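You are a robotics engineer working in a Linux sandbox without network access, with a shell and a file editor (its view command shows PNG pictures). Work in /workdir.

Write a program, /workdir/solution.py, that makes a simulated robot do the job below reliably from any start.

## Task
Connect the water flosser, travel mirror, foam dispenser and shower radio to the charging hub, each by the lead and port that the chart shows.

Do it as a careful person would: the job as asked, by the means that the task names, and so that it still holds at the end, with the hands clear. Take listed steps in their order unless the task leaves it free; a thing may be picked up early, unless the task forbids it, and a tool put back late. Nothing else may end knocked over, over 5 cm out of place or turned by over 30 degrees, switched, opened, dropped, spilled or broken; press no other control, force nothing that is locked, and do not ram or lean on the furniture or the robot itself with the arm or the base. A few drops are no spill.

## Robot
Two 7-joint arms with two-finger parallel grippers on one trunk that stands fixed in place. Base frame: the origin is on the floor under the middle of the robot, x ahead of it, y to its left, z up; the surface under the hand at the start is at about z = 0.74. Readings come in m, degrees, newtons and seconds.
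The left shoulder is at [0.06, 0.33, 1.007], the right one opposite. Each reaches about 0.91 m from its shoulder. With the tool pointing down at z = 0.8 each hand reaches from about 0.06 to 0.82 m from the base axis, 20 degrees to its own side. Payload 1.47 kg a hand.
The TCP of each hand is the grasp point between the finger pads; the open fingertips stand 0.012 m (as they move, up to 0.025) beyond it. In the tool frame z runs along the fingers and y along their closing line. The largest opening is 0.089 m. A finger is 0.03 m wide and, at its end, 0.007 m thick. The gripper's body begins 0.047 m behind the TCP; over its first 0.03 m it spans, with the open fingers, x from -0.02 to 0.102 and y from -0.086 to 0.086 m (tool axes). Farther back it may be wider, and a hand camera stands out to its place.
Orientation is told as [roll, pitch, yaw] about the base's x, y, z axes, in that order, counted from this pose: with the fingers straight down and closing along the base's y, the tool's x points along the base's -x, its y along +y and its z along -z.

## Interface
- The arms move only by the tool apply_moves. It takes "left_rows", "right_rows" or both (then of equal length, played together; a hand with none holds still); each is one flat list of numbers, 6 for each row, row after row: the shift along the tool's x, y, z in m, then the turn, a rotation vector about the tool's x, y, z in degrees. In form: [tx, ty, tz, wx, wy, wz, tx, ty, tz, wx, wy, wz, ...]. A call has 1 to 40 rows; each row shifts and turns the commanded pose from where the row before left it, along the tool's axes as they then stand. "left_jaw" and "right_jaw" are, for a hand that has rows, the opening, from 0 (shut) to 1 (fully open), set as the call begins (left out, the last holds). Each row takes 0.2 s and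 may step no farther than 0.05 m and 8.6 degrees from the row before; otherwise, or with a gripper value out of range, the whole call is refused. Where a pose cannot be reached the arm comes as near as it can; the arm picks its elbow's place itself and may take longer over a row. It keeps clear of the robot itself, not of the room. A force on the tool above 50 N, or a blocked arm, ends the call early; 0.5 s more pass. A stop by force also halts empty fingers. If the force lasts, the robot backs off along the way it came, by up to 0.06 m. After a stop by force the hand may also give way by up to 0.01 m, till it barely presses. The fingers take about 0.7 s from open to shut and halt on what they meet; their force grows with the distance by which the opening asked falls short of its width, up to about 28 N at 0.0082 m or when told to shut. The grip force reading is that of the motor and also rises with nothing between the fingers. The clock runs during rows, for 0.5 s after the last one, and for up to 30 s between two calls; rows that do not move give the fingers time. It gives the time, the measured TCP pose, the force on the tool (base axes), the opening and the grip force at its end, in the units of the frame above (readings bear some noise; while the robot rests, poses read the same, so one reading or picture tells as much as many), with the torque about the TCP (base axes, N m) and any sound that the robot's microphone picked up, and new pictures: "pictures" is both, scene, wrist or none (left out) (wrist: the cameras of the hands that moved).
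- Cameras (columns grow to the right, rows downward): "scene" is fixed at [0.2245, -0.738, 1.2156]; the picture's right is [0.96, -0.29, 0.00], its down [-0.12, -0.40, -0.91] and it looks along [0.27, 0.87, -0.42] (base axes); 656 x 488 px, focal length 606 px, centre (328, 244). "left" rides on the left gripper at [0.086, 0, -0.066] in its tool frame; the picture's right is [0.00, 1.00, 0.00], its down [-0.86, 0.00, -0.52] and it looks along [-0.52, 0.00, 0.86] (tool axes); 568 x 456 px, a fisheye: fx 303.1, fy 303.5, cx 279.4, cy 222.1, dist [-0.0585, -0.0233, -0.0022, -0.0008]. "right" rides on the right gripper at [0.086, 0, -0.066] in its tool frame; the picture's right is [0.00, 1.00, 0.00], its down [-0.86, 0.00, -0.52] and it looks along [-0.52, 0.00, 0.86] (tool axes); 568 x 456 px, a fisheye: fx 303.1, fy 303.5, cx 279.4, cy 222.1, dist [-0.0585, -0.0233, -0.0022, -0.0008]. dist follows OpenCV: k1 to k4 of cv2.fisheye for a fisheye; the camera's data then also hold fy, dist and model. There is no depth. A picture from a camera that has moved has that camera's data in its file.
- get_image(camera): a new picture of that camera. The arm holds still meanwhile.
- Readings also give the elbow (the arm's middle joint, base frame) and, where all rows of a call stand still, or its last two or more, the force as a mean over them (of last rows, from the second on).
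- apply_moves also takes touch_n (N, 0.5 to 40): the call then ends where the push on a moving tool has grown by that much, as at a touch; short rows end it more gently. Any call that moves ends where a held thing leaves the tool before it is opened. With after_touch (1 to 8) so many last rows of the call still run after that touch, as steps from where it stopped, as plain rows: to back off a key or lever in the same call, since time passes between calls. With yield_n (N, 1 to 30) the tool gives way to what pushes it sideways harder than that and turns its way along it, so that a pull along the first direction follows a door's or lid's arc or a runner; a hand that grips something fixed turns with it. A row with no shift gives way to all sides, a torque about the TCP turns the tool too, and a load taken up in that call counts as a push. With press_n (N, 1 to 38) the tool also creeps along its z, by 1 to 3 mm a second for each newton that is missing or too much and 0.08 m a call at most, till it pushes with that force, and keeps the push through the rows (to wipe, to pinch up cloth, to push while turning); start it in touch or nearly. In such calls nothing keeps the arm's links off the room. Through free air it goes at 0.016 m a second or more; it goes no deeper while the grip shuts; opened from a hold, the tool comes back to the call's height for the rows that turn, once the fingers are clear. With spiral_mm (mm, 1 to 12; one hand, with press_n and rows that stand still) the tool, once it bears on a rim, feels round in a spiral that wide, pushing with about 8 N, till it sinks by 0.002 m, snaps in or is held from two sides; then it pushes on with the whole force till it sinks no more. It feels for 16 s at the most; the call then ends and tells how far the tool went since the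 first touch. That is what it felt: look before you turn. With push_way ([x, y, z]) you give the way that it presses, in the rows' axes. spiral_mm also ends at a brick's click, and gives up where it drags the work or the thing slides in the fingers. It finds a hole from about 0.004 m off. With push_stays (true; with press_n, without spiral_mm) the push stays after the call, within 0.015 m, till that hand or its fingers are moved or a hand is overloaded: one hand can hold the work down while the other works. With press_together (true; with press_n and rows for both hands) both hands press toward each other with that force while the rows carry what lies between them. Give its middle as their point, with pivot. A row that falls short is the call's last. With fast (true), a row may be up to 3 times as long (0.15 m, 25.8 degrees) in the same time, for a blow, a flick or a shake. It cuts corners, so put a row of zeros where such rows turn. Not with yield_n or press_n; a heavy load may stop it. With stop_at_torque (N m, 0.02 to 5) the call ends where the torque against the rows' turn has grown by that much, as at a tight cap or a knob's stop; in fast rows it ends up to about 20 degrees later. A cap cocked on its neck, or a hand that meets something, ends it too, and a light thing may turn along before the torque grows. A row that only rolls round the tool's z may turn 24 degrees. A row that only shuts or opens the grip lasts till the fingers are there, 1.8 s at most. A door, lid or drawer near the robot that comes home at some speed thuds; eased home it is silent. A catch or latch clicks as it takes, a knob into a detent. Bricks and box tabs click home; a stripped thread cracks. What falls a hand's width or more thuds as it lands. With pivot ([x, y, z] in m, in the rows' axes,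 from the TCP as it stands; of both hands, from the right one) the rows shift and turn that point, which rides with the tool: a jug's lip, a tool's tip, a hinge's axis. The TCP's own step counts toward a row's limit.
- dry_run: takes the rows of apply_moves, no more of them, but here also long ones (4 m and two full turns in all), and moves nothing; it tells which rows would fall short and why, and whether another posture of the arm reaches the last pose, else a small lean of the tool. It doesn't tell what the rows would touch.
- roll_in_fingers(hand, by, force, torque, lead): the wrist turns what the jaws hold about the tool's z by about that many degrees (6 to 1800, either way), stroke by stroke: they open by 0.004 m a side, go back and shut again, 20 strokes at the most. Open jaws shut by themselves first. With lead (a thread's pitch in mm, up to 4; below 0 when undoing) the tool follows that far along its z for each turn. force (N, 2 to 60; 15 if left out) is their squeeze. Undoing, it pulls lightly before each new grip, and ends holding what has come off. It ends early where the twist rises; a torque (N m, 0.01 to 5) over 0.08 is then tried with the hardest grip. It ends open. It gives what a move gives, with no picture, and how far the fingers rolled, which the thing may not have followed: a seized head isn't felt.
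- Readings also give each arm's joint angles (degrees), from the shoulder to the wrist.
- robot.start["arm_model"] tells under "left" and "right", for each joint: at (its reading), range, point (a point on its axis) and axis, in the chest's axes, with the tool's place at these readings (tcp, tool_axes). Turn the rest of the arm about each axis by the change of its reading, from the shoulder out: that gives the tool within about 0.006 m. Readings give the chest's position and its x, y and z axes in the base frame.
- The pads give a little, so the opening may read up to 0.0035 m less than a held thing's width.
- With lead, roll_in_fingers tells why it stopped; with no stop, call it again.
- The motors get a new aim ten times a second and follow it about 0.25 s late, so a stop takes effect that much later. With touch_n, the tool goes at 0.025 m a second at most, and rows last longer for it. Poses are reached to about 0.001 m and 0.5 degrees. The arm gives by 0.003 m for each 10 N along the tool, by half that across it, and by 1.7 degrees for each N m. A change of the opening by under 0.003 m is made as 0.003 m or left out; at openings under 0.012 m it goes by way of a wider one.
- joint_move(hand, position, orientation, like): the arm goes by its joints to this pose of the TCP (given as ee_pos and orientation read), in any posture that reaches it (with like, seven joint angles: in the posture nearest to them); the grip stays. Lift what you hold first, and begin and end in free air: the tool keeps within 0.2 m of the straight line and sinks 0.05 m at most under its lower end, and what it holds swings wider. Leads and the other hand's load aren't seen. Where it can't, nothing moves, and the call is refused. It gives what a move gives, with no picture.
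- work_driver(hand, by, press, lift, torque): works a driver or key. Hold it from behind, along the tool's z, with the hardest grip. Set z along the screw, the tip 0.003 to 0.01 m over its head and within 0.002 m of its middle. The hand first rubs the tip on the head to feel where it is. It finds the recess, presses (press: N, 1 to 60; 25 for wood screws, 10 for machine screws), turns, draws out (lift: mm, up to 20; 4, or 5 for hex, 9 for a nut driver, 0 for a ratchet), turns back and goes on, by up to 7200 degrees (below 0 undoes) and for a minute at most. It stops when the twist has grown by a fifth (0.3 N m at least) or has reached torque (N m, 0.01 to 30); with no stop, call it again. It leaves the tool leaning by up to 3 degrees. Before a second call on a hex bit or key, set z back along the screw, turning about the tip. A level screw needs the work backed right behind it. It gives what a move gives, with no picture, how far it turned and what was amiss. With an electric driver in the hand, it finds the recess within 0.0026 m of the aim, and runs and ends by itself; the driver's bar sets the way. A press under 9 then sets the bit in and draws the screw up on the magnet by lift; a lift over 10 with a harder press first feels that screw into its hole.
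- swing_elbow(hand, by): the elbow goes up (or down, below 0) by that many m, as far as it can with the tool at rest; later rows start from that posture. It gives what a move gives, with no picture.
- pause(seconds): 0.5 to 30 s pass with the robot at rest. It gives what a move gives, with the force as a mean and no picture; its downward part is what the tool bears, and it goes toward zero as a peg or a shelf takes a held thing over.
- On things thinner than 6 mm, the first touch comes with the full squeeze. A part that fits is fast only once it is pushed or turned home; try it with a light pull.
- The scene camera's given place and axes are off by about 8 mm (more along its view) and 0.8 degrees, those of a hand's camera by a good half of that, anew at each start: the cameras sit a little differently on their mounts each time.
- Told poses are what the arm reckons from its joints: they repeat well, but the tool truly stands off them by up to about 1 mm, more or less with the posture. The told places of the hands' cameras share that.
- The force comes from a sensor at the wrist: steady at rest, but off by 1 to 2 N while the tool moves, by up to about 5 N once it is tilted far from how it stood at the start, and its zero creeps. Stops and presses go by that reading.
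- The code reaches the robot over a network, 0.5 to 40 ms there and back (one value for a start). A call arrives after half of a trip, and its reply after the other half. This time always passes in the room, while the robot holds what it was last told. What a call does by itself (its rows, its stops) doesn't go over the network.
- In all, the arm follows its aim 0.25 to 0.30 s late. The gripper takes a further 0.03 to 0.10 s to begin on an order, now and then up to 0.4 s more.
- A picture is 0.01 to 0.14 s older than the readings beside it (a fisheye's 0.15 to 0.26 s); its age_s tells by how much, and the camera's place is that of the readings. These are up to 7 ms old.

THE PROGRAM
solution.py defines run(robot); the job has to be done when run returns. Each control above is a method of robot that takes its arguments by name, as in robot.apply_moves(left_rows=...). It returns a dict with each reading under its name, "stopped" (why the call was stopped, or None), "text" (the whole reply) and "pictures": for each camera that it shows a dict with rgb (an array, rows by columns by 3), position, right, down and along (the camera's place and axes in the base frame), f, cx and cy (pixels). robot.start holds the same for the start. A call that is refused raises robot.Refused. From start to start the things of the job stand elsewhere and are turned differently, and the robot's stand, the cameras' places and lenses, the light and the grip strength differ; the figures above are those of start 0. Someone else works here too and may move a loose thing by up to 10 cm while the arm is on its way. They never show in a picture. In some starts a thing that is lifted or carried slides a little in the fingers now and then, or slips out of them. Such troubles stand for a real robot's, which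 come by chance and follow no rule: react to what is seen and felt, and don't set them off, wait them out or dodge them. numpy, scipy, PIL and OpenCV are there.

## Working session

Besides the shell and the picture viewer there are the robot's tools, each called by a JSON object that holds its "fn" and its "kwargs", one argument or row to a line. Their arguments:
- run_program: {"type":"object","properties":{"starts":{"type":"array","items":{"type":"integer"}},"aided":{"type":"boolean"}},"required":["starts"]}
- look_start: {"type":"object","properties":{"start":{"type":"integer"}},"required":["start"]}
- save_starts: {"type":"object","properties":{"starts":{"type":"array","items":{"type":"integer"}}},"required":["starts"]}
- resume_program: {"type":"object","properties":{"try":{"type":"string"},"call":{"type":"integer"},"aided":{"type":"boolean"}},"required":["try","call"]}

Start 0 reads:
time: 0.0
left_ee_pos: [0.4182, 0.1993, 1.0357]
left_orientation: [0.0, 0.0, 0.0]
left_wrist_force: [0.0, 0.0, 0.0]
left_moment: [0.0, 0.0, 0.0]
left_gripper_width: 0.0889
left_grasp_force: 0.2
left_joint angles: [38.5, -19.7, -15.8, 124.6, -5.5, 74.5, -154.9]
left_elbow: [0.0292, 0.3728, 1.2999]
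right_ee_pos: [0.4423, -0.1354, 0.9972]
right_orientation: [0.0, 0.0, -0.1]
right_wrist_force: [0.0, 0.0, 0.0]
right_moment: [0.0, 0.0, 0.0]
right_gripper_width: 0.0889
right_grasp_force: 0.0
right_joint angles: [52.9, -9.7, -24.3, 121.5, -4.3, 67.4, -149.5]
right_elbow: [0.0761, -0.3449, 1.304]
chest position: [-0.0, -0.0, 1.0071]
chest axes: [[1.0, 0.0, 0.0], [0.0, 1.0, 0.0], [0.0, 0.0, 1.0]]
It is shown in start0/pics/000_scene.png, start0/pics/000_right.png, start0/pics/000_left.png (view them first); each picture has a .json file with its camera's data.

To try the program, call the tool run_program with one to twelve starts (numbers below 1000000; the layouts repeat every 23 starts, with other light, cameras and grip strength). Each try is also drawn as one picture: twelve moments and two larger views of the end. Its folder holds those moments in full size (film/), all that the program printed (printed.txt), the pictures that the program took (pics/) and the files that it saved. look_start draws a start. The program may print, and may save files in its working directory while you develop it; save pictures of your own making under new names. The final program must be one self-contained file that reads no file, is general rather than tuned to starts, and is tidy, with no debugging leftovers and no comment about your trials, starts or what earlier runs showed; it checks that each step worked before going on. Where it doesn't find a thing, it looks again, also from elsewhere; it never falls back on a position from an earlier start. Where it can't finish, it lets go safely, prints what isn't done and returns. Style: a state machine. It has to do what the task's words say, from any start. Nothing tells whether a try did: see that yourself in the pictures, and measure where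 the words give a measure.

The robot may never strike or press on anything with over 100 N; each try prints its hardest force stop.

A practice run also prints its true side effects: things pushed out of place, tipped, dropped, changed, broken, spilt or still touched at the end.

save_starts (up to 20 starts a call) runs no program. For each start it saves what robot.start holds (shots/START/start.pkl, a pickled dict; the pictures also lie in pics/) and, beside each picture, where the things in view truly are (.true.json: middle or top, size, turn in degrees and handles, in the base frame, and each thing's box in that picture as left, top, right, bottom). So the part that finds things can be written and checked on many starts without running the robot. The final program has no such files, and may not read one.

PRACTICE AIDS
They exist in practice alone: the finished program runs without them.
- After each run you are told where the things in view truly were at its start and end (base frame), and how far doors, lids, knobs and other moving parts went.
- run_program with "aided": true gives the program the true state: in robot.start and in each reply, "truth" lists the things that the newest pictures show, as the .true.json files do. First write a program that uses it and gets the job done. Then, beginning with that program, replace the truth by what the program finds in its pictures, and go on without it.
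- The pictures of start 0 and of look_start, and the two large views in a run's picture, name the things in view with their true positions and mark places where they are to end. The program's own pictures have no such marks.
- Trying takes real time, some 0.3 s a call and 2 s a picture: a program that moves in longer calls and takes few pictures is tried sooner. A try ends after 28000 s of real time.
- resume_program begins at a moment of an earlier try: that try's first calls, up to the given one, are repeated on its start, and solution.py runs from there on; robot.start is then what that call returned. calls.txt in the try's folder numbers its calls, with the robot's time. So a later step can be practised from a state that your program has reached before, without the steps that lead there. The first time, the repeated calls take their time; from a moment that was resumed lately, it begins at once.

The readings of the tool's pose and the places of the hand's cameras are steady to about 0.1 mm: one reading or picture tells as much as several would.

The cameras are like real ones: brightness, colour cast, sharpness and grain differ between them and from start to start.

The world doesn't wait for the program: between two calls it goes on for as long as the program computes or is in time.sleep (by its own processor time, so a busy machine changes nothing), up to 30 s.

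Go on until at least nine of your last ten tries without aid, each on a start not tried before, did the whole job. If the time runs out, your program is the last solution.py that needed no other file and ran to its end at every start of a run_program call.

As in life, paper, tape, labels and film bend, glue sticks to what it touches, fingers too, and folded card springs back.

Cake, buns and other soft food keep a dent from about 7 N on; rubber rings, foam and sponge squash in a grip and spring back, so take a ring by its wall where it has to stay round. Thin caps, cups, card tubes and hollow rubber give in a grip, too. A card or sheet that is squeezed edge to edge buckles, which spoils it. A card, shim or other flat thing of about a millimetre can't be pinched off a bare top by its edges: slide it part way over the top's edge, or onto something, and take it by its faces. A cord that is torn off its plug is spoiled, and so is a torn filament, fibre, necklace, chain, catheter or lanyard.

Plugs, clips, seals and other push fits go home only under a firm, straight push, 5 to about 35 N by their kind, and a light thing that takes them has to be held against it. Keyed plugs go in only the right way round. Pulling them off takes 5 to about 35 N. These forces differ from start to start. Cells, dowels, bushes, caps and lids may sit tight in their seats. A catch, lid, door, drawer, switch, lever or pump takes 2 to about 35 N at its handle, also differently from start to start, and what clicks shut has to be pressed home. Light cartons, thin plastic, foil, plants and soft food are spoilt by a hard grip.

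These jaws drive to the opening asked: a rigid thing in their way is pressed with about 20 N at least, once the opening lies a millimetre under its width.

```bash
cd /workdir; ls -laR . | head -50; cat start0/pics/*.json; nproc; python3 -c "import cv2, scipy, numpy; print(cv2.__version__, scipy.__version__, numpy.__version__)"; pip list 2>/dev/null
```

```text
.:
total 16
drwxr-xr-x  4 agent agent 4096 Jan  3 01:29 .
drwxr-xr-x 22 root  root  4096 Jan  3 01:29 ..
drwxr-xr-x  2 agent agent 4096 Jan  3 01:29 pics
drwxr-xr-x  3 agent agent 4096 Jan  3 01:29 start0

./pics:
total 8
drwxr-xr-x 2 agent agent 4096 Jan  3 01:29 .
drwxr-xr-x 4 agent agent 4096 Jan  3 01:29 ..

./start0:
total 12
drwxr-xr-x 3 agent agent 4096 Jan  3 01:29 .
drwxr-xr-x 4 agent agent 4096 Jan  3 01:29 ..
drwxr-xr-x 2 agent agent 4096 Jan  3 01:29 pics

./start0/pics:
total 1064
drwxr-xr-x 2 agent agent   4096 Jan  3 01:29 .
drwxr-xr-x 3 agent agent   4096 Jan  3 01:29 ..
-rw-r--r-- 1 agent agent    273 Jan  1  1970 000_left.json
-rw-r--r-- 1 agent agent 329762 Jan  1  1970 000_left.png
-rw-r--r-- 1 agent agent    275 Jan  1  1970 000_right.json
-rw-r--r-- 1 agent agent 310480 Jan  1  1970 000_right.png
-rw-r--r-- 1 agent agent    197 Jan  1  1970 000_scene.json
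-rw-r--r-- 1 agent agent 422915 Jan  1  1970 000_scene.png
{"position": [0.3327, 0.199, 1.1015], "right": [-0.0016, 1.0, 0.0007], "down": [0.8568, 0.0011, 0.5156], "along": [0.5156, 0.0014, -0.8568], "f": 303.1, "cx": 279.4, "cy": 222.1, "fy": 303.5, "dist": [-0.0585, -0.0233, -0.0022, -0.0008], "model": "fisheye", "age_s": 0.197}{"position": [0.3567, -0.1358, 1.0635], "right": [0.0003, 1.0, 0.0008], "down": [0.8565, -0.0008, 0.5161], "along": [0.5161, 0.0005, -0.8565], "f": 303.1, "cx": 279.4, "cy": 222.1, "fy": 303.5, "dist": [-0.0585, -0.0233, -0.0022, -0.0008], "model": "fisheye", "age_s": 0.236}{"position": [0.2245, -0.738, 1.2156], "right": [0.956, -0.2933, 0.0], "down": [-0.1227, -0.4001, -0.9082], "along": [0.2664, 0.8683, -0.4185], "f": 605.5, "cx": 328.0, "cy": 244.0, "age_s": 0.043}2
4.12.0 1.16.1 2.3.5
```

View /workdir/start0/pics/000_scene.png

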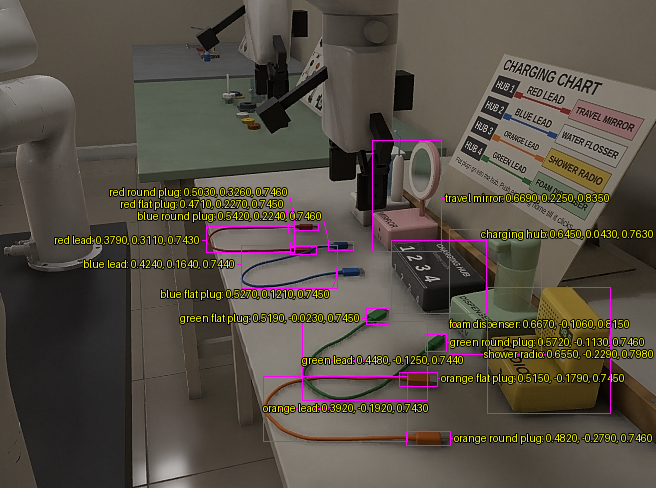

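View /workdir/start0/pics/000_right.png

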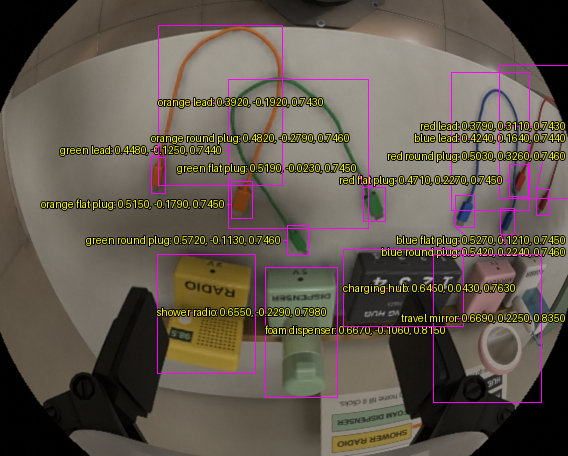

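View /workdir/start0/pics/000_left.png

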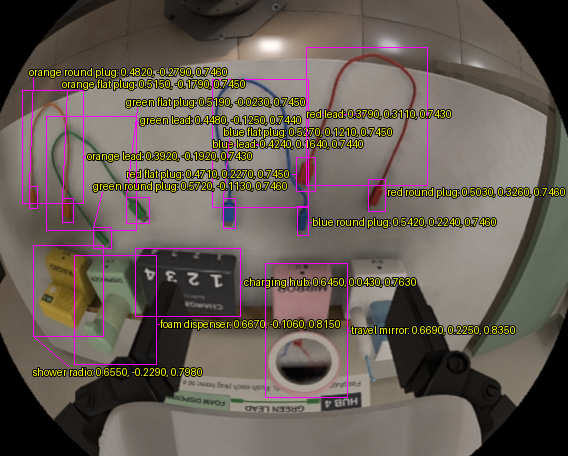

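{"fn": "save_starts", "kwargs": {
  "starts": [0,1,2,3,4,5,6,7,8,9,10,11]
}}

```text
shots/0: start.pkl, pics/000_scene.true.json, pics/000_right.true.json, pics/000_left.true.json
shots/1: start.pkl, pics/000_scene.true.json, pics/000_right.true.json, pics/000_left.true.json
shots/2: start.pkl, pics/000_scene.true.json, pics/000_right.true.json, pics/000_left.true.json
shots/3: start.pkl, pics/000_scene.true.json, pics/000_right.true.json, pics/000_left.true.json
shots/4: start.pkl, pics/000_scene.true.json, pics/000_right.true.json, pics/000_left.true.json
shots/5: start.pkl, pics/000_scene.true.json, pics/000_right.true.json, pics/000_left.true.json
shots/6: start.pkl, pics/000_scene.true.json, pics/000_right.true.json, pics/000_left.true.json
shots/7: start.pkl, pics/000_scene.true.json, pics/000_right.true.json, pics/000_left.true.json
shots/8: start.pkl, pics/000_scene.true.json, pics/000_right.true.json, pics/000_left.true.json
shots/9: start.pkl, pics/000_scene.true.json, pics/000_right.true.json, pics/000_left.true.json
shots/10: start.pkl, pics/000_scene.true.json, pics/000_right.true.json, pics/000_left.true.json
shots/11: start.pkl, pics/000_scene.true.json, pics/000_right.true.json, pics/000_left.true.json
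```

{"fn": "save_starts", "kwargs": {
  "starts": [12,13,14,15,16,17,18,19,20,21,22,23,24,25,26,27,28,29,30,31]
}}

```text
shots/12: start.pkl, pics/000_scene.true.json, pics/000_right.true.json, pics/000_left.true.json
shots/13: start.pkl, pics/000_scene.true.json, pics/000_right.true.json, pics/000_left.true.json
shots/14: start.pkl, pics/000_scene.true.json, pics/000_right.true.json, pics/000_left.true.json
shots/15: start.pkl, pics/000_scene.true.json, pics/000_right.true.json, pics/000_left.true.json
shots/16: start.pkl, pics/000_scene.true.json, pics/000_right.true.json, pics/000_left.true.json
shots/17: start.pkl, pics/000_scene.true.json, pics/000_right.true.json, pics/000_left.true.json
shots/18: start.pkl, pics/000_scene.true.json, pics/000_right.true.json, pics/000_left.true.json
shots/19: start.pkl, pics/000_scene.true.json, pics/000_right.true.json, pics/000_left.true.json
shots/20: start.pkl, pics/000_scene.true.json, pics/000_right.true.json, pics/000_left.true.json
shots/21: start.pkl, pics/000_scene.true.json, pics/000_right.true.json, pics/000_left.true.json
shots/22: start.pkl, pics/000_scene.true.json, pics/000_right.true.json, pics/000_left.true.json
shots/23: start.pkl, pics/000_scene.true.json, pics/000_right.true.json, pics/000_left.true.json
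shots/24: start.pkl, pics/000_scene.true.json, pics/000_right.true.json, pics/000_left.true.json
shots/25: start.pkl, pics/000_scene.true.json, pics/000_right.true.json, pics/000_left.true.json
shots/26: start.pkl, pics/000_scene.true.json, pics/000_right.true.json, pics/000_left.true.json
shots/27: start.pkl, pics/000_scene.true.json, pics/000_right.true.json, pics/000_left.true.json
shots/28: start.pkl, pics/000_scene.true.json, pics/000_right.true.json, pics/000_left.true.json
shots/29: start.pkl, pics/000_scene.true.json, pics/000_right.true.json, pics/000_left.true.json
shots/30: start.pkl, pics/000_scene.true.json, pics/000_right.true.json, pics/000_left.true.json
shots/31: start.pkl, pics/000_scene.true.json, pics/000_right.true.json, pics/000_left.true.json
```

```bash
cd /workdir; ls -R shots/0; cat shots/0/pics/000_scene.true.json; echo; python3 -c "
import pickle
s=pickle.load(open('shots/0/start.pkl','rb'))
for k,v in s.items():
    if k=='pictures':
        for c,p in v.items(): print(c,{a:(b if a!='rgb' else b.shape) for a,b in p.items()})
    else: print(k,':',v)
"
```

```text
shots/0:
pics
start.pkl

shots/0/pics:
000_left.json
000_left.png
000_left.true.json
000_right.json
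000_right.png
000_right.true.json
000_scene.json
000_scene.png
000_scene.true.json
{"time_s": 0.0, "things": [{"name": "blue lead", "centre": [0.424, 0.164, 0.744], "corners": [[0.505, 0.124, 0.745], [0.52, 0.227, 0.746], [0.359, 0.177, 0.742], [0.36, 0.124, 0.742]], "top_z": 0.749, "box": [241, 245, 337, 288]}, {"name": "blue flat plug", "centre": [0.527, 0.121, 0.745], "size": [0.017, 0.01, 0.047], "yaw": -98.0, "tilt": 90, "foot_top_z": [0.74, 0.75], "box": [336, 267, 365, 277]}, {"name": "blue round plug", "centre": [0.542, 0.224, 0.746], "size": [0.013, 0.012, 0.048], "yaw": -98.0, "tilt": 90, "foot_top_z": [0.74, 0.752], "box": [328, 241, 353, 250]}, {"name": "red lead", "centre": [0.379, 0.311, 0.743], "corners": [[0.482, 0.332, 0.746], [0.338, 0.367, 0.742], [0.318, 0.286, 0.742], [0.45, 0.233, 0.745]], "top_z": 0.746, "box": [206, 226, 294, 252]}, {"name": "red flat plug", "centre": [0.471, 0.227, 0.745], "size": [0.017, 0.01, 0.047], "yaw": -108.0, "tilt": 90, "foot_top_z": [0.74, 0.75], "box": [290, 246, 316, 254]}, {"name": "red round plug", "centre": [0.503, 0.326, 0.746], "size": [0.013, 0.012, 0.048], "yaw": -108.0, "tilt": 90, "foot_top_z": [0.74, 0.752], "box": [294, 223, 318, 230]}, {"name": "green lead", "centre": [0.448, -0.125, 0.744], "corners": [[0.553, -0.124, 0.746], [0.501, -0.034, 0.745], [0.38, -0.129, 0.746], [0.412, -0.185, 0.743]], "top_z": 0.746, "box": [302, 321, 427, 400]}, {"name": "green flat plug", "centre": [0.519, -0.023, 0.745], "size": [0.017, 0.01, 0.047], "yaw": -60.0, "tilt": 90, "foot_top_z": [0.74, 0.75], "box": [366, 308, 389, 324]}, {"name": "green round plug", "centre": [0.572, -0.113, 0.746], "size": [0.013, 0.012, 0.048], "yaw": -60.0, "tilt": 90, "foot_top_z": [0.74, 0.752], "box": [425, 334, 446, 351]}, {"name": "orange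 lead", "centre": [0.392, -0.192, 0.743], "corners": [[0.495, -0.172, 0.746], [0.349, -0.141, 0.742], [0.33, -0.21, 0.742], [0.462, -0.272, 0.746]], "top_z": 0.746, "box": [263, 376, 407, 441]}, {"name": "orange flat plug", "centre": [0.515, -0.179, 0.745], "size": [0.017, 0.01, 0.047], "yaw": -110.0, "tilt": 88, "foot_top_z": [0.74, 0.751], "box": [399, 372, 437, 386]}, {"name": "orange round plug", "centre": [0.482, -0.279, 0.746], "size": [0.013, 0.012, 0.048], "yaw": -109.0, "tilt": 90, "foot_top_z": [0.74, 0.752], "box": [406, 431, 450, 445]}, {"name": "foam dispenser", "centre": [0.667, -0.106, 0.815], "size": [0.09, 0.1, 0.15], "yaw": -87.0, "tilt": 0, "foot_top_z": [0.74, 0.89], "box": [449, 229, 541, 354]}, {"name": "shower radio", "centre": [0.655, -0.229, 0.798], "size": [0.1, 0.1, 0.116], "yaw": -101.0, "tilt": 0, "foot_top_z": [0.74, 0.856], "box": [487, 287, 610, 413]}, {"name": "charging hub", "centre": [0.645, 0.043, 0.763], "size": [0.16, 0.1, 0.046], "yaw": -94.0, "tilt": 0, "foot_top_z": [0.74, 0.786], "box": [391, 240, 486, 313]}, {"name": "travel mirror", "centre": [0.669, 0.225, 0.835], "size": [0.108, 0.1, 0.19], "yaw": -90.0, "tilt": 0, "foot_top_z": [0.74, 0.93], "box": [372, 140, 441, 251]}]}
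stopped : None
text : time: 0.0
left_ee_pos: [0.4182, 0.1993, 1.0357]
left_orientation: [0.0, 0.0, 0.0]
left_wrist_force: [0.0, 0.0, 0.0]
left_moment: [0.0, 0.0, 0.0]
left_gripper_width: 0.0889
left_grasp_force: 0.2
left_joint angles: [38.5, -19.7, -15.8, 124.6, -5.5, 74.5, -154.9]
left_elbow: [0.0292, 0.3728, 1.2999]
right_ee_pos: [0.4423, -0.1354, 0.9972]
right_orientation: [0.0, 0.0, -0.1]
right_wrist_force: [0.0, 0.0, 0.0]
right_moment: [0.0, 0.0, 0.0]
right_gripper_width: 0.0889
right_grasp_force: 0.0
right_joint angles: [52.9, -9.7, -24.3, 121.5, -4.3, 67.4, -149.5]
right_elbow: [0.0761, -0.3449, 1.304]
chest position: [-0.0, -0.0, 1.0071]
chest axes: [[1.0, 0.0, 0.0], [0.0, 1.0, 0.0], [0.0, 0.0, 1.0]]
time : 0.0
left_ee_pos : [0.4182, 0.1993, 1.0357]
left_orientation : [0.0, 0.0, 0.0]
left_wrist_force : [0.0, 0.0, 0.0]
left_moment : [0.0, 0.0, 0.0]
left_gripper_width : 0.0889
left_grasp_force : 0.2
left_joint angles : [38.5, -19.7, -15.8, 124.6, -5.5, 74.5, -154.9]
left_elbow : [0.0292, 0.3728, 1.2999]
right_ee_pos : [0.4423, -0.1354, 0.9972]
right_orientation : [0.0, 0.0, -0.1]
right_wrist_force : [0.0, 0.0, 0.0]
right_moment : [0.0, 0.0, 0.0]
right_gripper_width : 0.0889
right_grasp_force : 0.0
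right_joint angles : [52.9, -9.7, -24.3, 121.5, -4.3, 67.4, -149.5]
right_elbow : [0.0761, -0.3449, 1.304]
chest position : [-0.0, -0.0, 1.0071]
chest axes : [[1.0, 0.0, 0.0], [0.0, 1.0, 0.0], [0.0, 0.0, 1.0]]
scene {'position': array([ 0.2245, -0.738 ,  1.2156]), 'right': array([ 0.956 , -0.2933,  0.    ]), 'down': array([-0.1227, -0.4001, -0.9082]), 'along': array([ 0.2664,  0.8683, -0.4185]), 'f': 605.5, 'cx': 328.0, 'cy': 244.0, 'age_s': 0.043, 'rgb': (488, 656, 3)}
right {'position': array([ 0.3567, -0.1358,  1.0635]), 'right': array([3.e-04, 1.e+00, 8.e-04]), 'down': array([ 8.565e-01, -8.000e-04,  5.161e-01]), 'along': array([ 5.161e-01,  5.000e-04, -8.565e-01]), 'f': 303.1, 'cx': 279.4, 'cy': 222.1, 'fy': 303.5, 'dist': array([-0.0585, -0.0233, -0.0022, -0.0008]), 'model': 'fisheye', 'age_s': 0.236, 'rgb': (456, 568, 3)}
left {'position': array([0.3327, 0.199 , 1.1015]), 'right': array([-1.6e-03,  1.0e+00,  7.0e-04]), 'down': array([0.8568, 0.0011, 0.5156]), 'along': array([ 0.5156,  0.0014, -0.8568]), 'f': 303.1, 'cx': 279.4, 'cy': 222.1, 'fy': 303.5, 'dist': array([-0.0585, -0.0233, -0.0022, -0.0008]), 'model': 'fisheye', 'age_s': 0.197, 'rgb': (456, 568, 3)}
arm_model : {'left': {'at': [38.47, -19.71, -15.76, 124.6, -5.47, 74.54, -154.89], 'range': [[-175.0, 175.0], [-116.0, 118.0], [-175.0, 175.0], [-3.0, 181.0], [-175.0, 175.0], [-95.0, 178.0], [-175.0, 175.0]], 'point': [[0.06, 0.33, 0.0], [0.06, 0.33, 0.0], [-0.0174, 0.3915, 0.2758], [0.0287, 0.3731, 0.2929], [0.3495, 0.2312, 0.2756], [0.3495, 0.2312, 0.2756], [0.4183, 0.1991, 0.1786]], 'axis': [[0.0, 0.0, -1.0], [0.6221, 0.7829, 0.0], [0.2641, -0.2099, -0.9414], [0.3986, 0.9125, -0.0916], [-0.8729, 0.4081, 0.2674], [0.4236, 0.9059, 0.0002], [0.0007, -0.0006, 1.0]], 'slides': [False, False, False, False, False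, False, False], 'tcp': [0.4182, 0.1992, 0.0288], 'tool_axes': [[-1.0, -0.0008, 0.0007], [-0.0008, 1.0, 0.0006], [-0.0007, 0.0006, -1.0]]}, 'right': {'at': [52.86, -9.7, -24.33, 121.45, -4.26, 67.44, -149.45], 'range': [[-175.0, 175.0], [-116.0, 118.0], [-175.0, 175.0], [-3.0, 181.0], [-175.0, 175.0], [-95.0, 178.0], [-175.0, 175.0]], 'point': [[0.06, -0.33, 0.0], [0.06, -0.33, 0.0], [0.0302, -0.3693, 0.2888], [0.0759, -0.3448, 0.2969], [0.377, -0.1742, 0.2369], [0.377, -0.1742, 0.2369], [0.4424, -0.1356, 0.14]], 'axis': [[0.0, 0.0, 1.0], [-0.7972, 0.6037, 0.0], [-0.1017, -0.1343, 0.9857], [-0.4813, 0.8738, 0.0694], [0.7958, 0.4688, -0.3834], [-0.5073, 0.8618, 0.0008], [-0.0001, 0.0008, -1.0]], 'slides': [False, False, False, False, False, False, False], 'tcp': [0.4424, -0.1355, -0.0098], 'tool_axes': [[-1.0, 0.0011, 0.0001], [0.0011, 1.0, 0.0008], [-0.0001, 0.0008, -1.0]]}}
```

```bash
cd /workdir; mkdir -p dev; cat > dev/mont.py <<'EOF'
import pickle, sys, numpy as np, cv2
def load(i): return pickle.load(open(f'/workdir/shots/{i}/start.pkl','rb'))
def mont(ims, cols):
    h=max(i.shape[0] for i in ims); w=max(i.shape[1] for i in ims)
    rows=(len(ims)+cols-1)//cols
    M=np.zeros((rows*h,cols*w,3),np.uint8)
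    for k,i in enumerate(ims):
        if i.ndim==2: i=np.dstack([i]*3)
        M[k//cols*h:k//cols*h+i.shape[0],k%cols*w:k%cols*w+i.shape[1]]=i
    return M
def save(name,rgb): cv2.imwrite(name,np.ascontiguousarray(rgb[...,::-1]) if rgb.ndim==3 else rgb)
if __name__=='__main__':
    for g in range(4):
        ims=[]
        for i in range(g*6,g*6+6):
            im=load(i)['pictures']['scene']['rgb'].copy()
            cv2.putText(im,str(i),(10,30),0,1,(255,255,0),2); ims.append(im)
        save(f'/workdir/dev/scene{g}.png',mont(ims,3))
EOF
python3 dev/mont.py
```

```text
(no output)
```

View /workdir/dev/scene0.png

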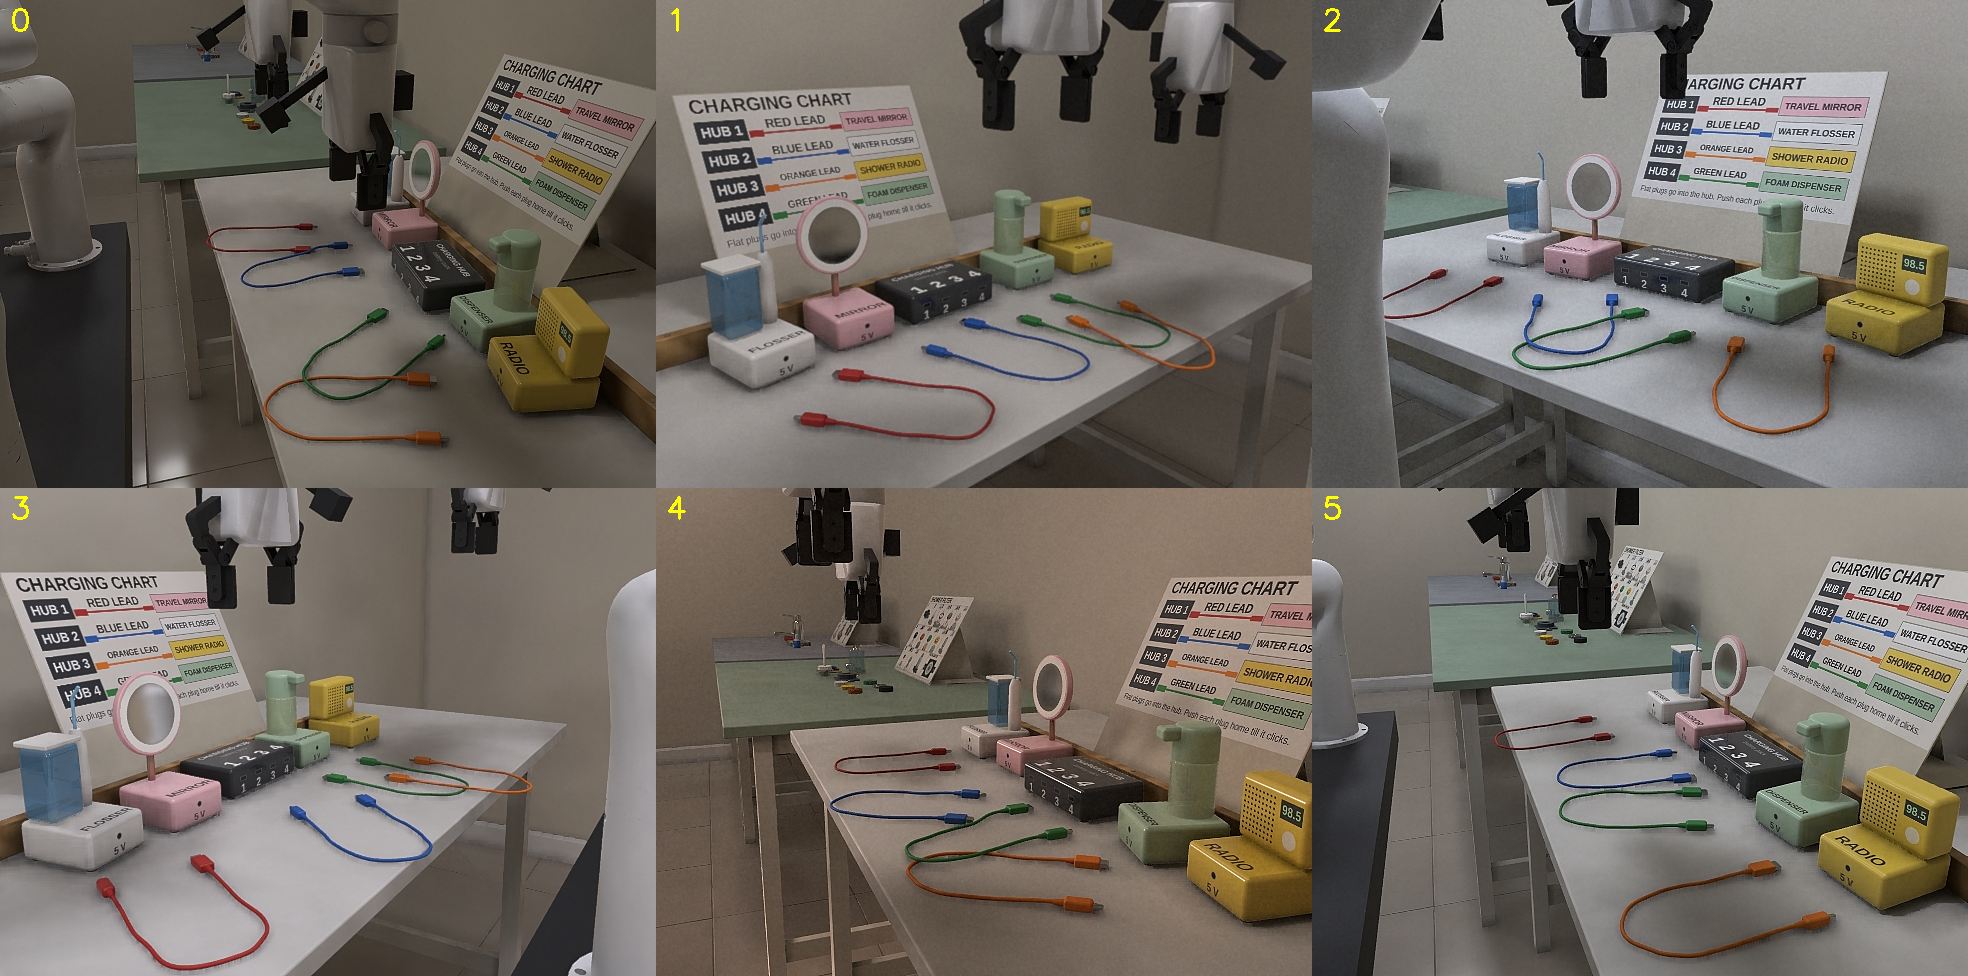

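View /workdir/dev/scene1.png

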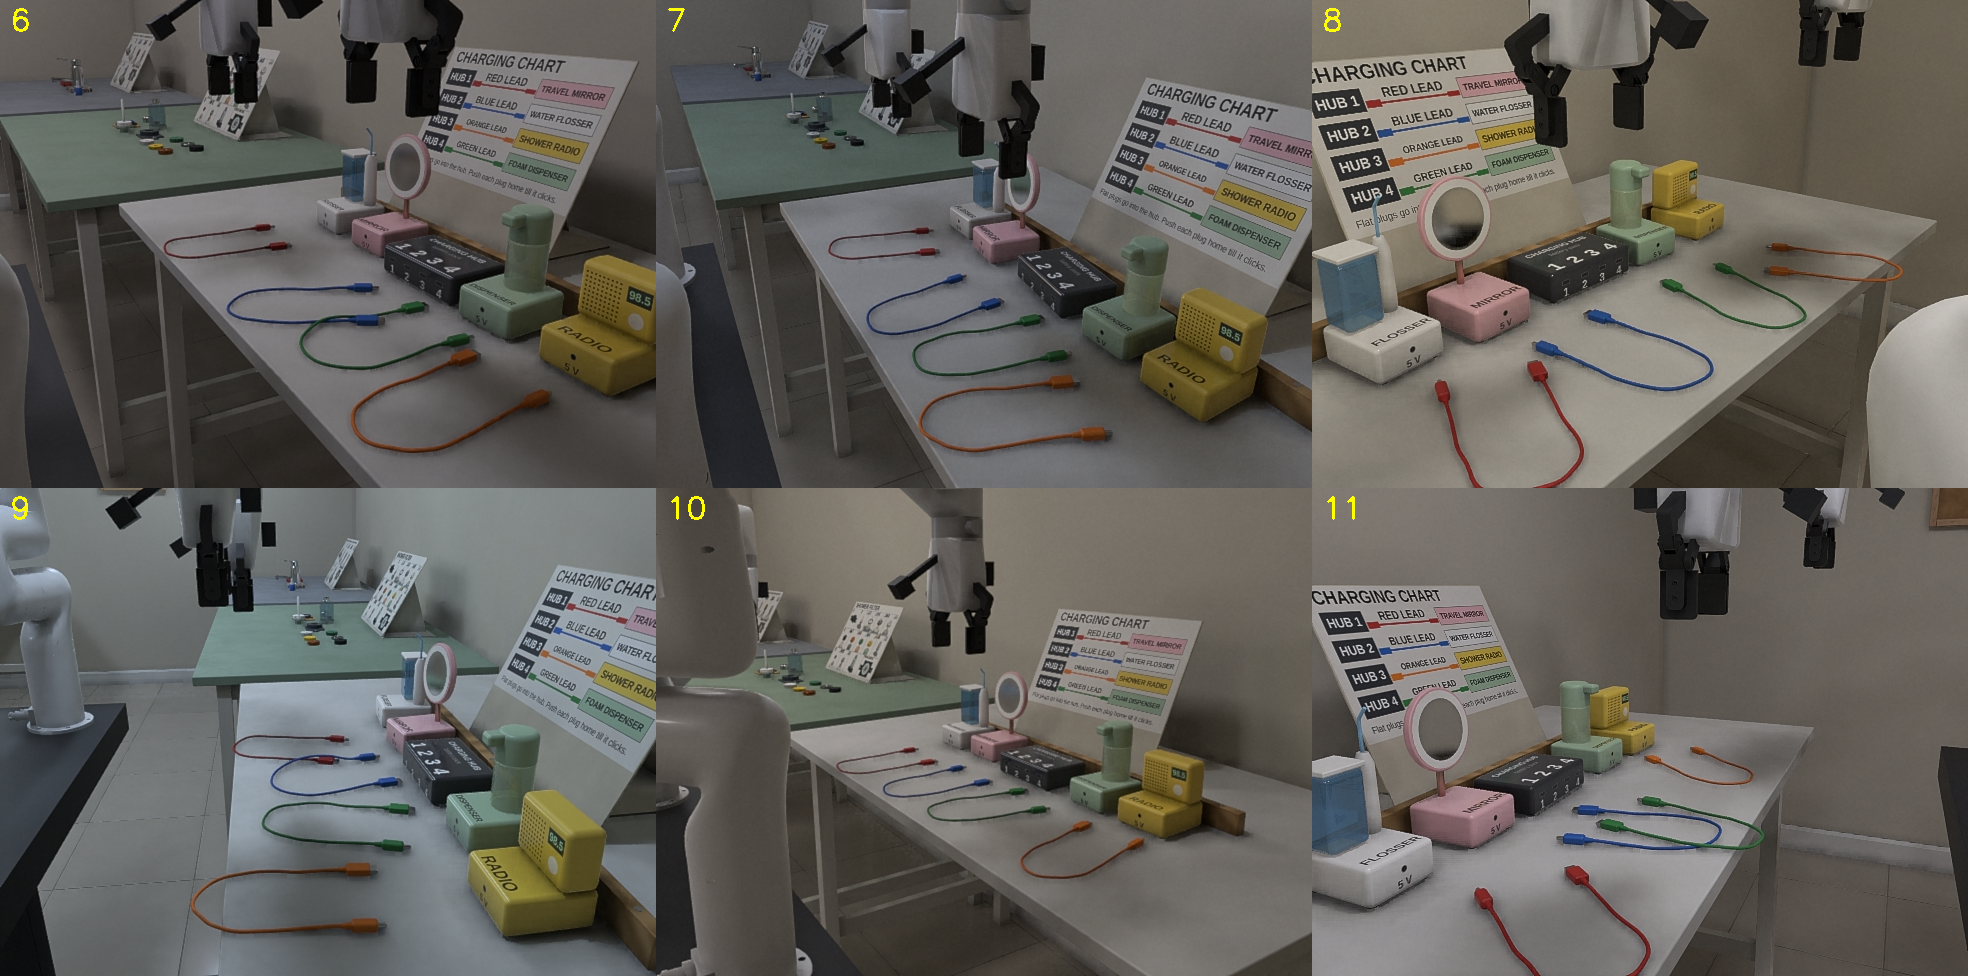

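View /workdir/dev/scene2.png

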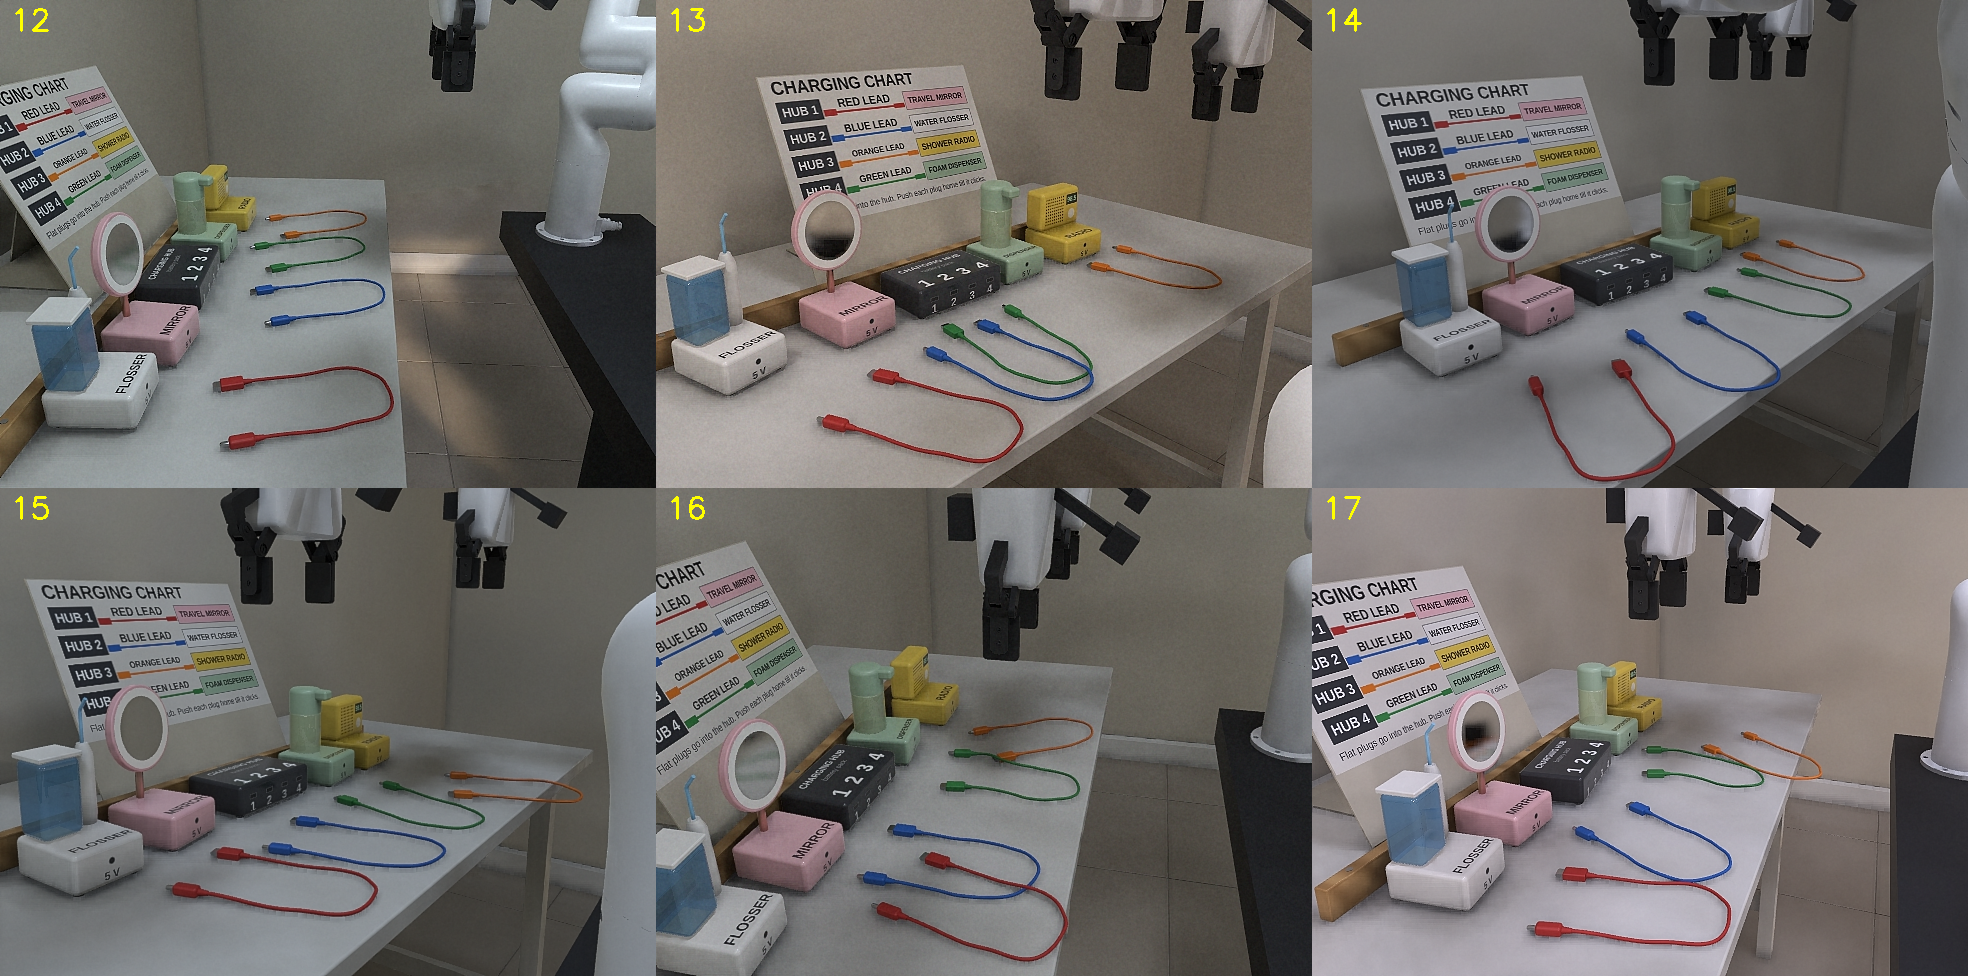

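View /workdir/dev/scene3.png

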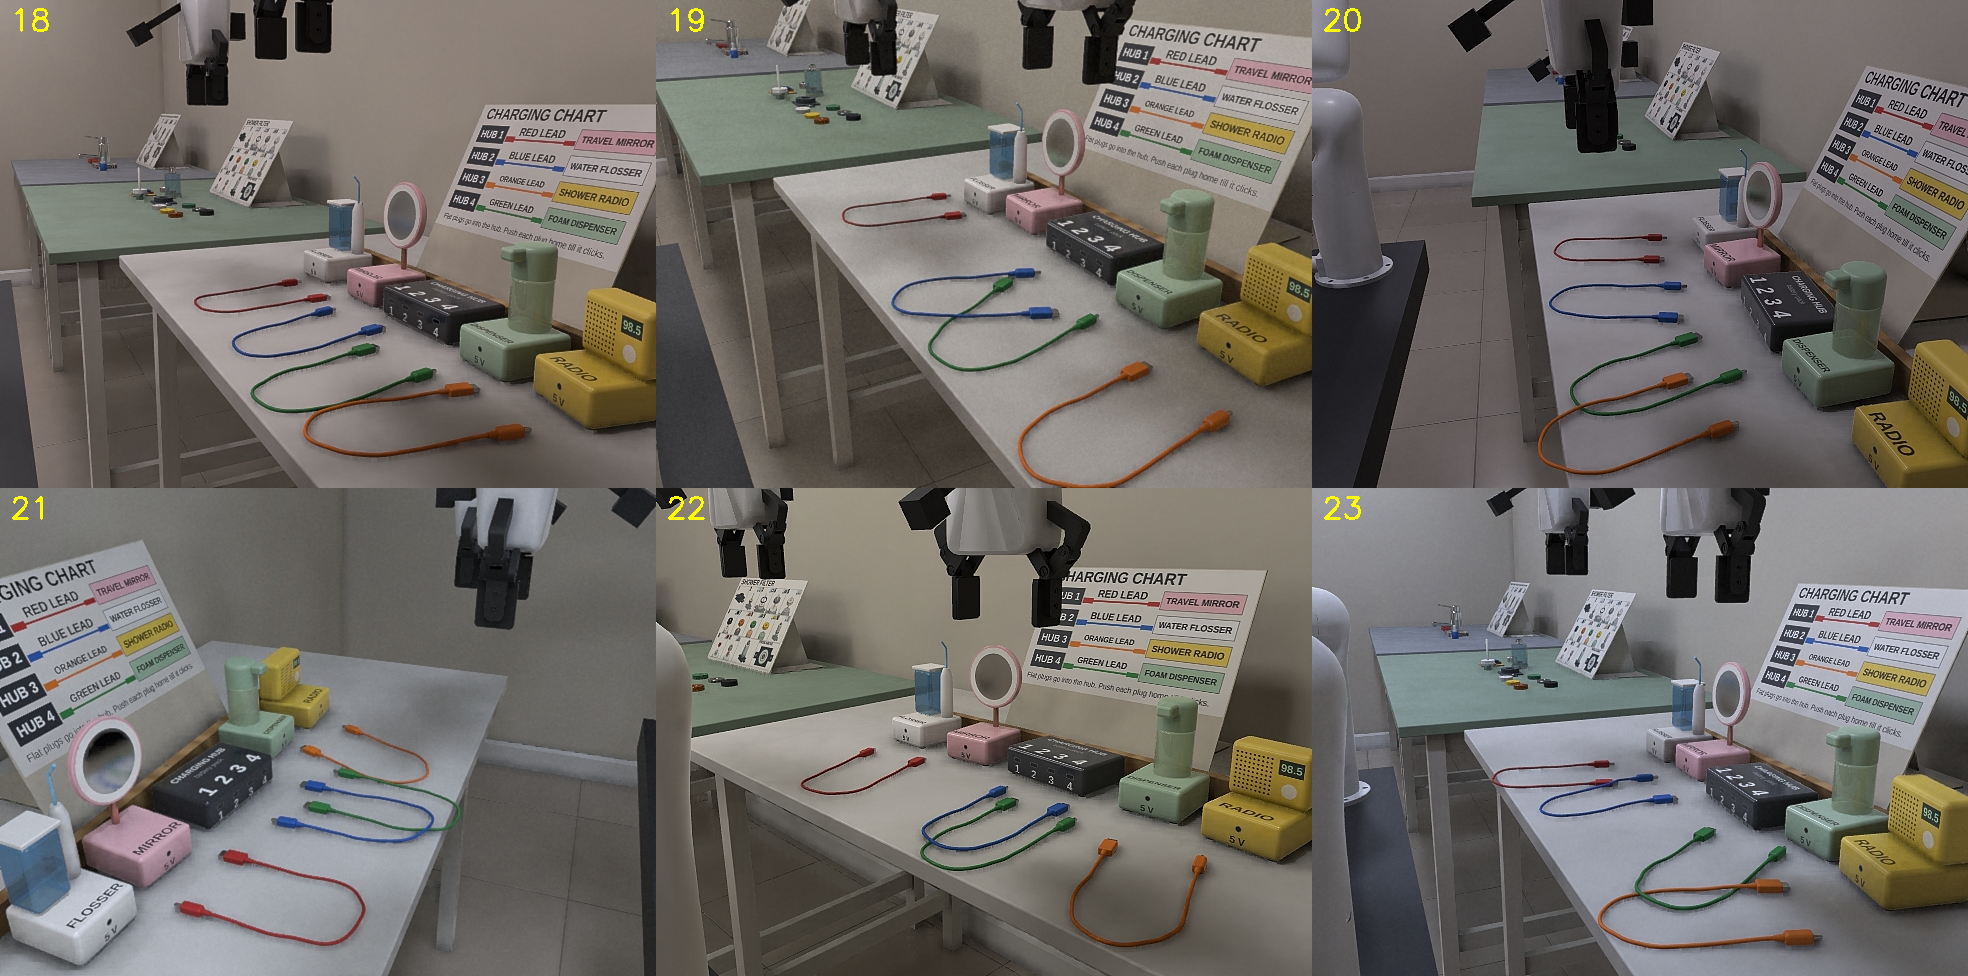

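```bash
cd /workdir; cat > dev/truth.py <<'EOF'
import json, pickle, numpy as np
def truth(i):
    d={}
    for c in ['scene','left','right']:
        for t in json.load(open(f'/workdir/shots/{i}/pics/000_{c}.true.json'))['things']:
            d[t['name']]=t
    return d
if __name__=='__main__':
    for i in range(25):
        d=truth(i); s=pickle.load(open(f'/workdir/shots/{i}/start.pkl','rb'))
        print(i,'L',s['left_ee_pos'],s['left_orientation'],'R',s['right_ee_pos'],s['right_orientation'], 'chest', s['chest position'])
        print('   ',' | '.join(f"{n.split()[-1][:5]} {d[n]['centre'][0]:.3f} {d[n]['centre'][1]:.3f} {d[n]['yaw']+90:.0f}" if n in d else n+'?' for n in ['water flosser','travel mirror','charging hub','foam dispenser','shower radio']), d['charging hub']['foot_top_z'])
        print('   ',' | '.join(f"{c[0]}{k[0]} {d[n]['centre'][0]:.3f} {d[n]['centre'][1]:.3f} {d[n]['yaw']+90:.0f}" if n in d else n+'?' for c in ['red','blue','green','orange'] for k in ['flat','round'] for n in [f'{c} {k} plug']))
    print(set(k for i in range(25) for k in truth(i)))
    print(truth(1)['water flosser'])
EOF
python3 dev/truth.py
```

```text
0 L [0.4182, 0.1993, 1.0357] [0.0, 0.0, 0.0] R [0.4423, -0.1354, 0.9972] [0.0, 0.0, -0.1] chest [-0.0, -0.0, 1.0071]
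    water flosser? | mirro 0.669 0.225 0 | hub 0.645 0.043 -4 | dispe 0.667 -0.106 3 | radio 0.655 -0.229 -11 [0.74, 0.786]
    rf 0.471 0.227 -18 | rr 0.503 0.326 -18 | bf 0.527 0.121 -8 | br 0.542 0.224 -8 | gf 0.519 -0.023 30 | gr 0.572 -0.113 30 | of 0.515 -0.179 -20 | or 0.482 -0.279 -19
1 L [0.3996, 0.2333, 1.0763] [0.0, -0.1, 0.0] R [0.4511, -0.1055, 1.029] [0.0, 0.0, 0.0] chest [-0.0, 0.0001, 1.007]
    water flosser? | travel mirror? | hub 0.767 0.054 0 | dispe 0.765 -0.127 -4 | radio 0.749 -0.265 -6 [0.74, 0.786]
    rf 0.646 0.282 36 | rr 0.585 0.367 36 | bf 0.661 0.066 19 | br 0.627 0.165 19 | gf 0.614 -0.003 10 | gr 0.640 -0.104 14 | of 0.565 -0.051 -9 | or 0.551 -0.154 -8
2 L [0.3887, 0.0467, 1.1007] [-0.2, 0.0, -0.1] R [0.4375, -0.2495, 1.0384] [0.0, 0.0, 0.0] chest [-0.0001, -0.0001, 1.0071]
    water flosser? | mirro 0.701 0.069 7 | hub 0.719 -0.100 0 | dispe 0.710 -0.266 -7 | radio 0.703 -0.421 -13 [0.74, 0.786]
    rf 0.559 0.128 16 | rr 0.532 0.229 16 | bf 0.603 -0.077 39 | br 0.535 0.003 40 | gf 0.575 -0.137 -17 | gr 0.542 -0.235 -18 | of 0.563 -0.300 21 | or 0.601 -0.397 21
3 L [0.4603, 0.2738, 1.0313] [0.0, 0.0, 0.0] R [0.3704, -0.1271, 1.0876] [0.0, 0.0, 0.0] chest [0.0003, 0.0, 1.007]
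    floss 0.655 0.351 8 | mirro 0.650 0.216 -2 | hub 0.669 0.050 0 | dispe 0.667 -0.093 -2 | shower radio? [0.74, 0.786]
    rf 0.510 0.316 -26 | rr 0.555 0.409 -26 | bf 0.452 0.046 -31 | br 0.506 0.134 -31 | gf 0.538 -0.022 0 | gr 0.539 -0.127 0 | of 0.456 -0.070 3 | or 0.462 -0.174 3
4 L [0.486, 0.253, 0.9994] [0.1, 0.0, 0.0] R [0.3752, -0.1107, 1.07] [0.0, 0.0, 0.0] chest [0.0001, 0.0001, 1.007]
    floss 0.749 0.371 2 | mirro 0.766 0.242 4 | hub 0.749 0.059 3 | foam dispenser? | shower radio? [0.74, 0.786]
    rf 0.627 0.288 -11 | rr 0.647 0.390 -11 | bf 0.555 0.045 -32 | br 0.610 0.134 -32 | gf 0.645 0.052 2 | gr 0.649 -0.052 2 | of 0.642 -0.138 -36 | or 0.581 -0.222 -36
5 L [0.3798, 0.0954, 1.0903] [0.0, 0.0, 0.0] R [0.4068, -0.2205, 1.0376] [-0.1, -0.1, 0.0] chest [-0.0, -0.0, 1.0071]
    water flosser? | travel mirror? | hub 0.705 -0.054 3 | dispe 0.697 -0.227 10 | radio 0.711 -0.358 8 [0.74, 0.786]
    rf 0.528 0.175 4 | rr 0.522 0.279 4 | bf 0.597 -0.040 -5 | br 0.607 0.064 -5 | gf 0.593 -0.091 -20 | gr 0.558 -0.189 -20 | of 0.590 -0.305 2 | or 0.594 -0.409 2
6 L [0.4384, 0.2502, 1.0184] [0.0, -0.1, 0.0] R [0.4483, -0.1139, 1.0494] [0.0, 0.0, 0.0] chest [0.0001, -0.0, 1.0069]Traceback (most recent call last):
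  File "/workdir/dev/truth.py", line 12, in <module>
    print('   ',' | '.join(f"{n.split()[-1][:5]} {d[n]['centre'][0]:.3f} {d[n]['centre'][1]:.3f} {d[n]['yaw']+90:.0f}" if n in d else n+'?' for n in ['water flosser','travel mirror','charging hub','foam dispenser','shower radio']), d['charging hub']['foot_top_z'])
                                                                                                                                                                                                                                        ~^^^^^^^^^^^^^^^^
KeyError: 'charging hub'
```

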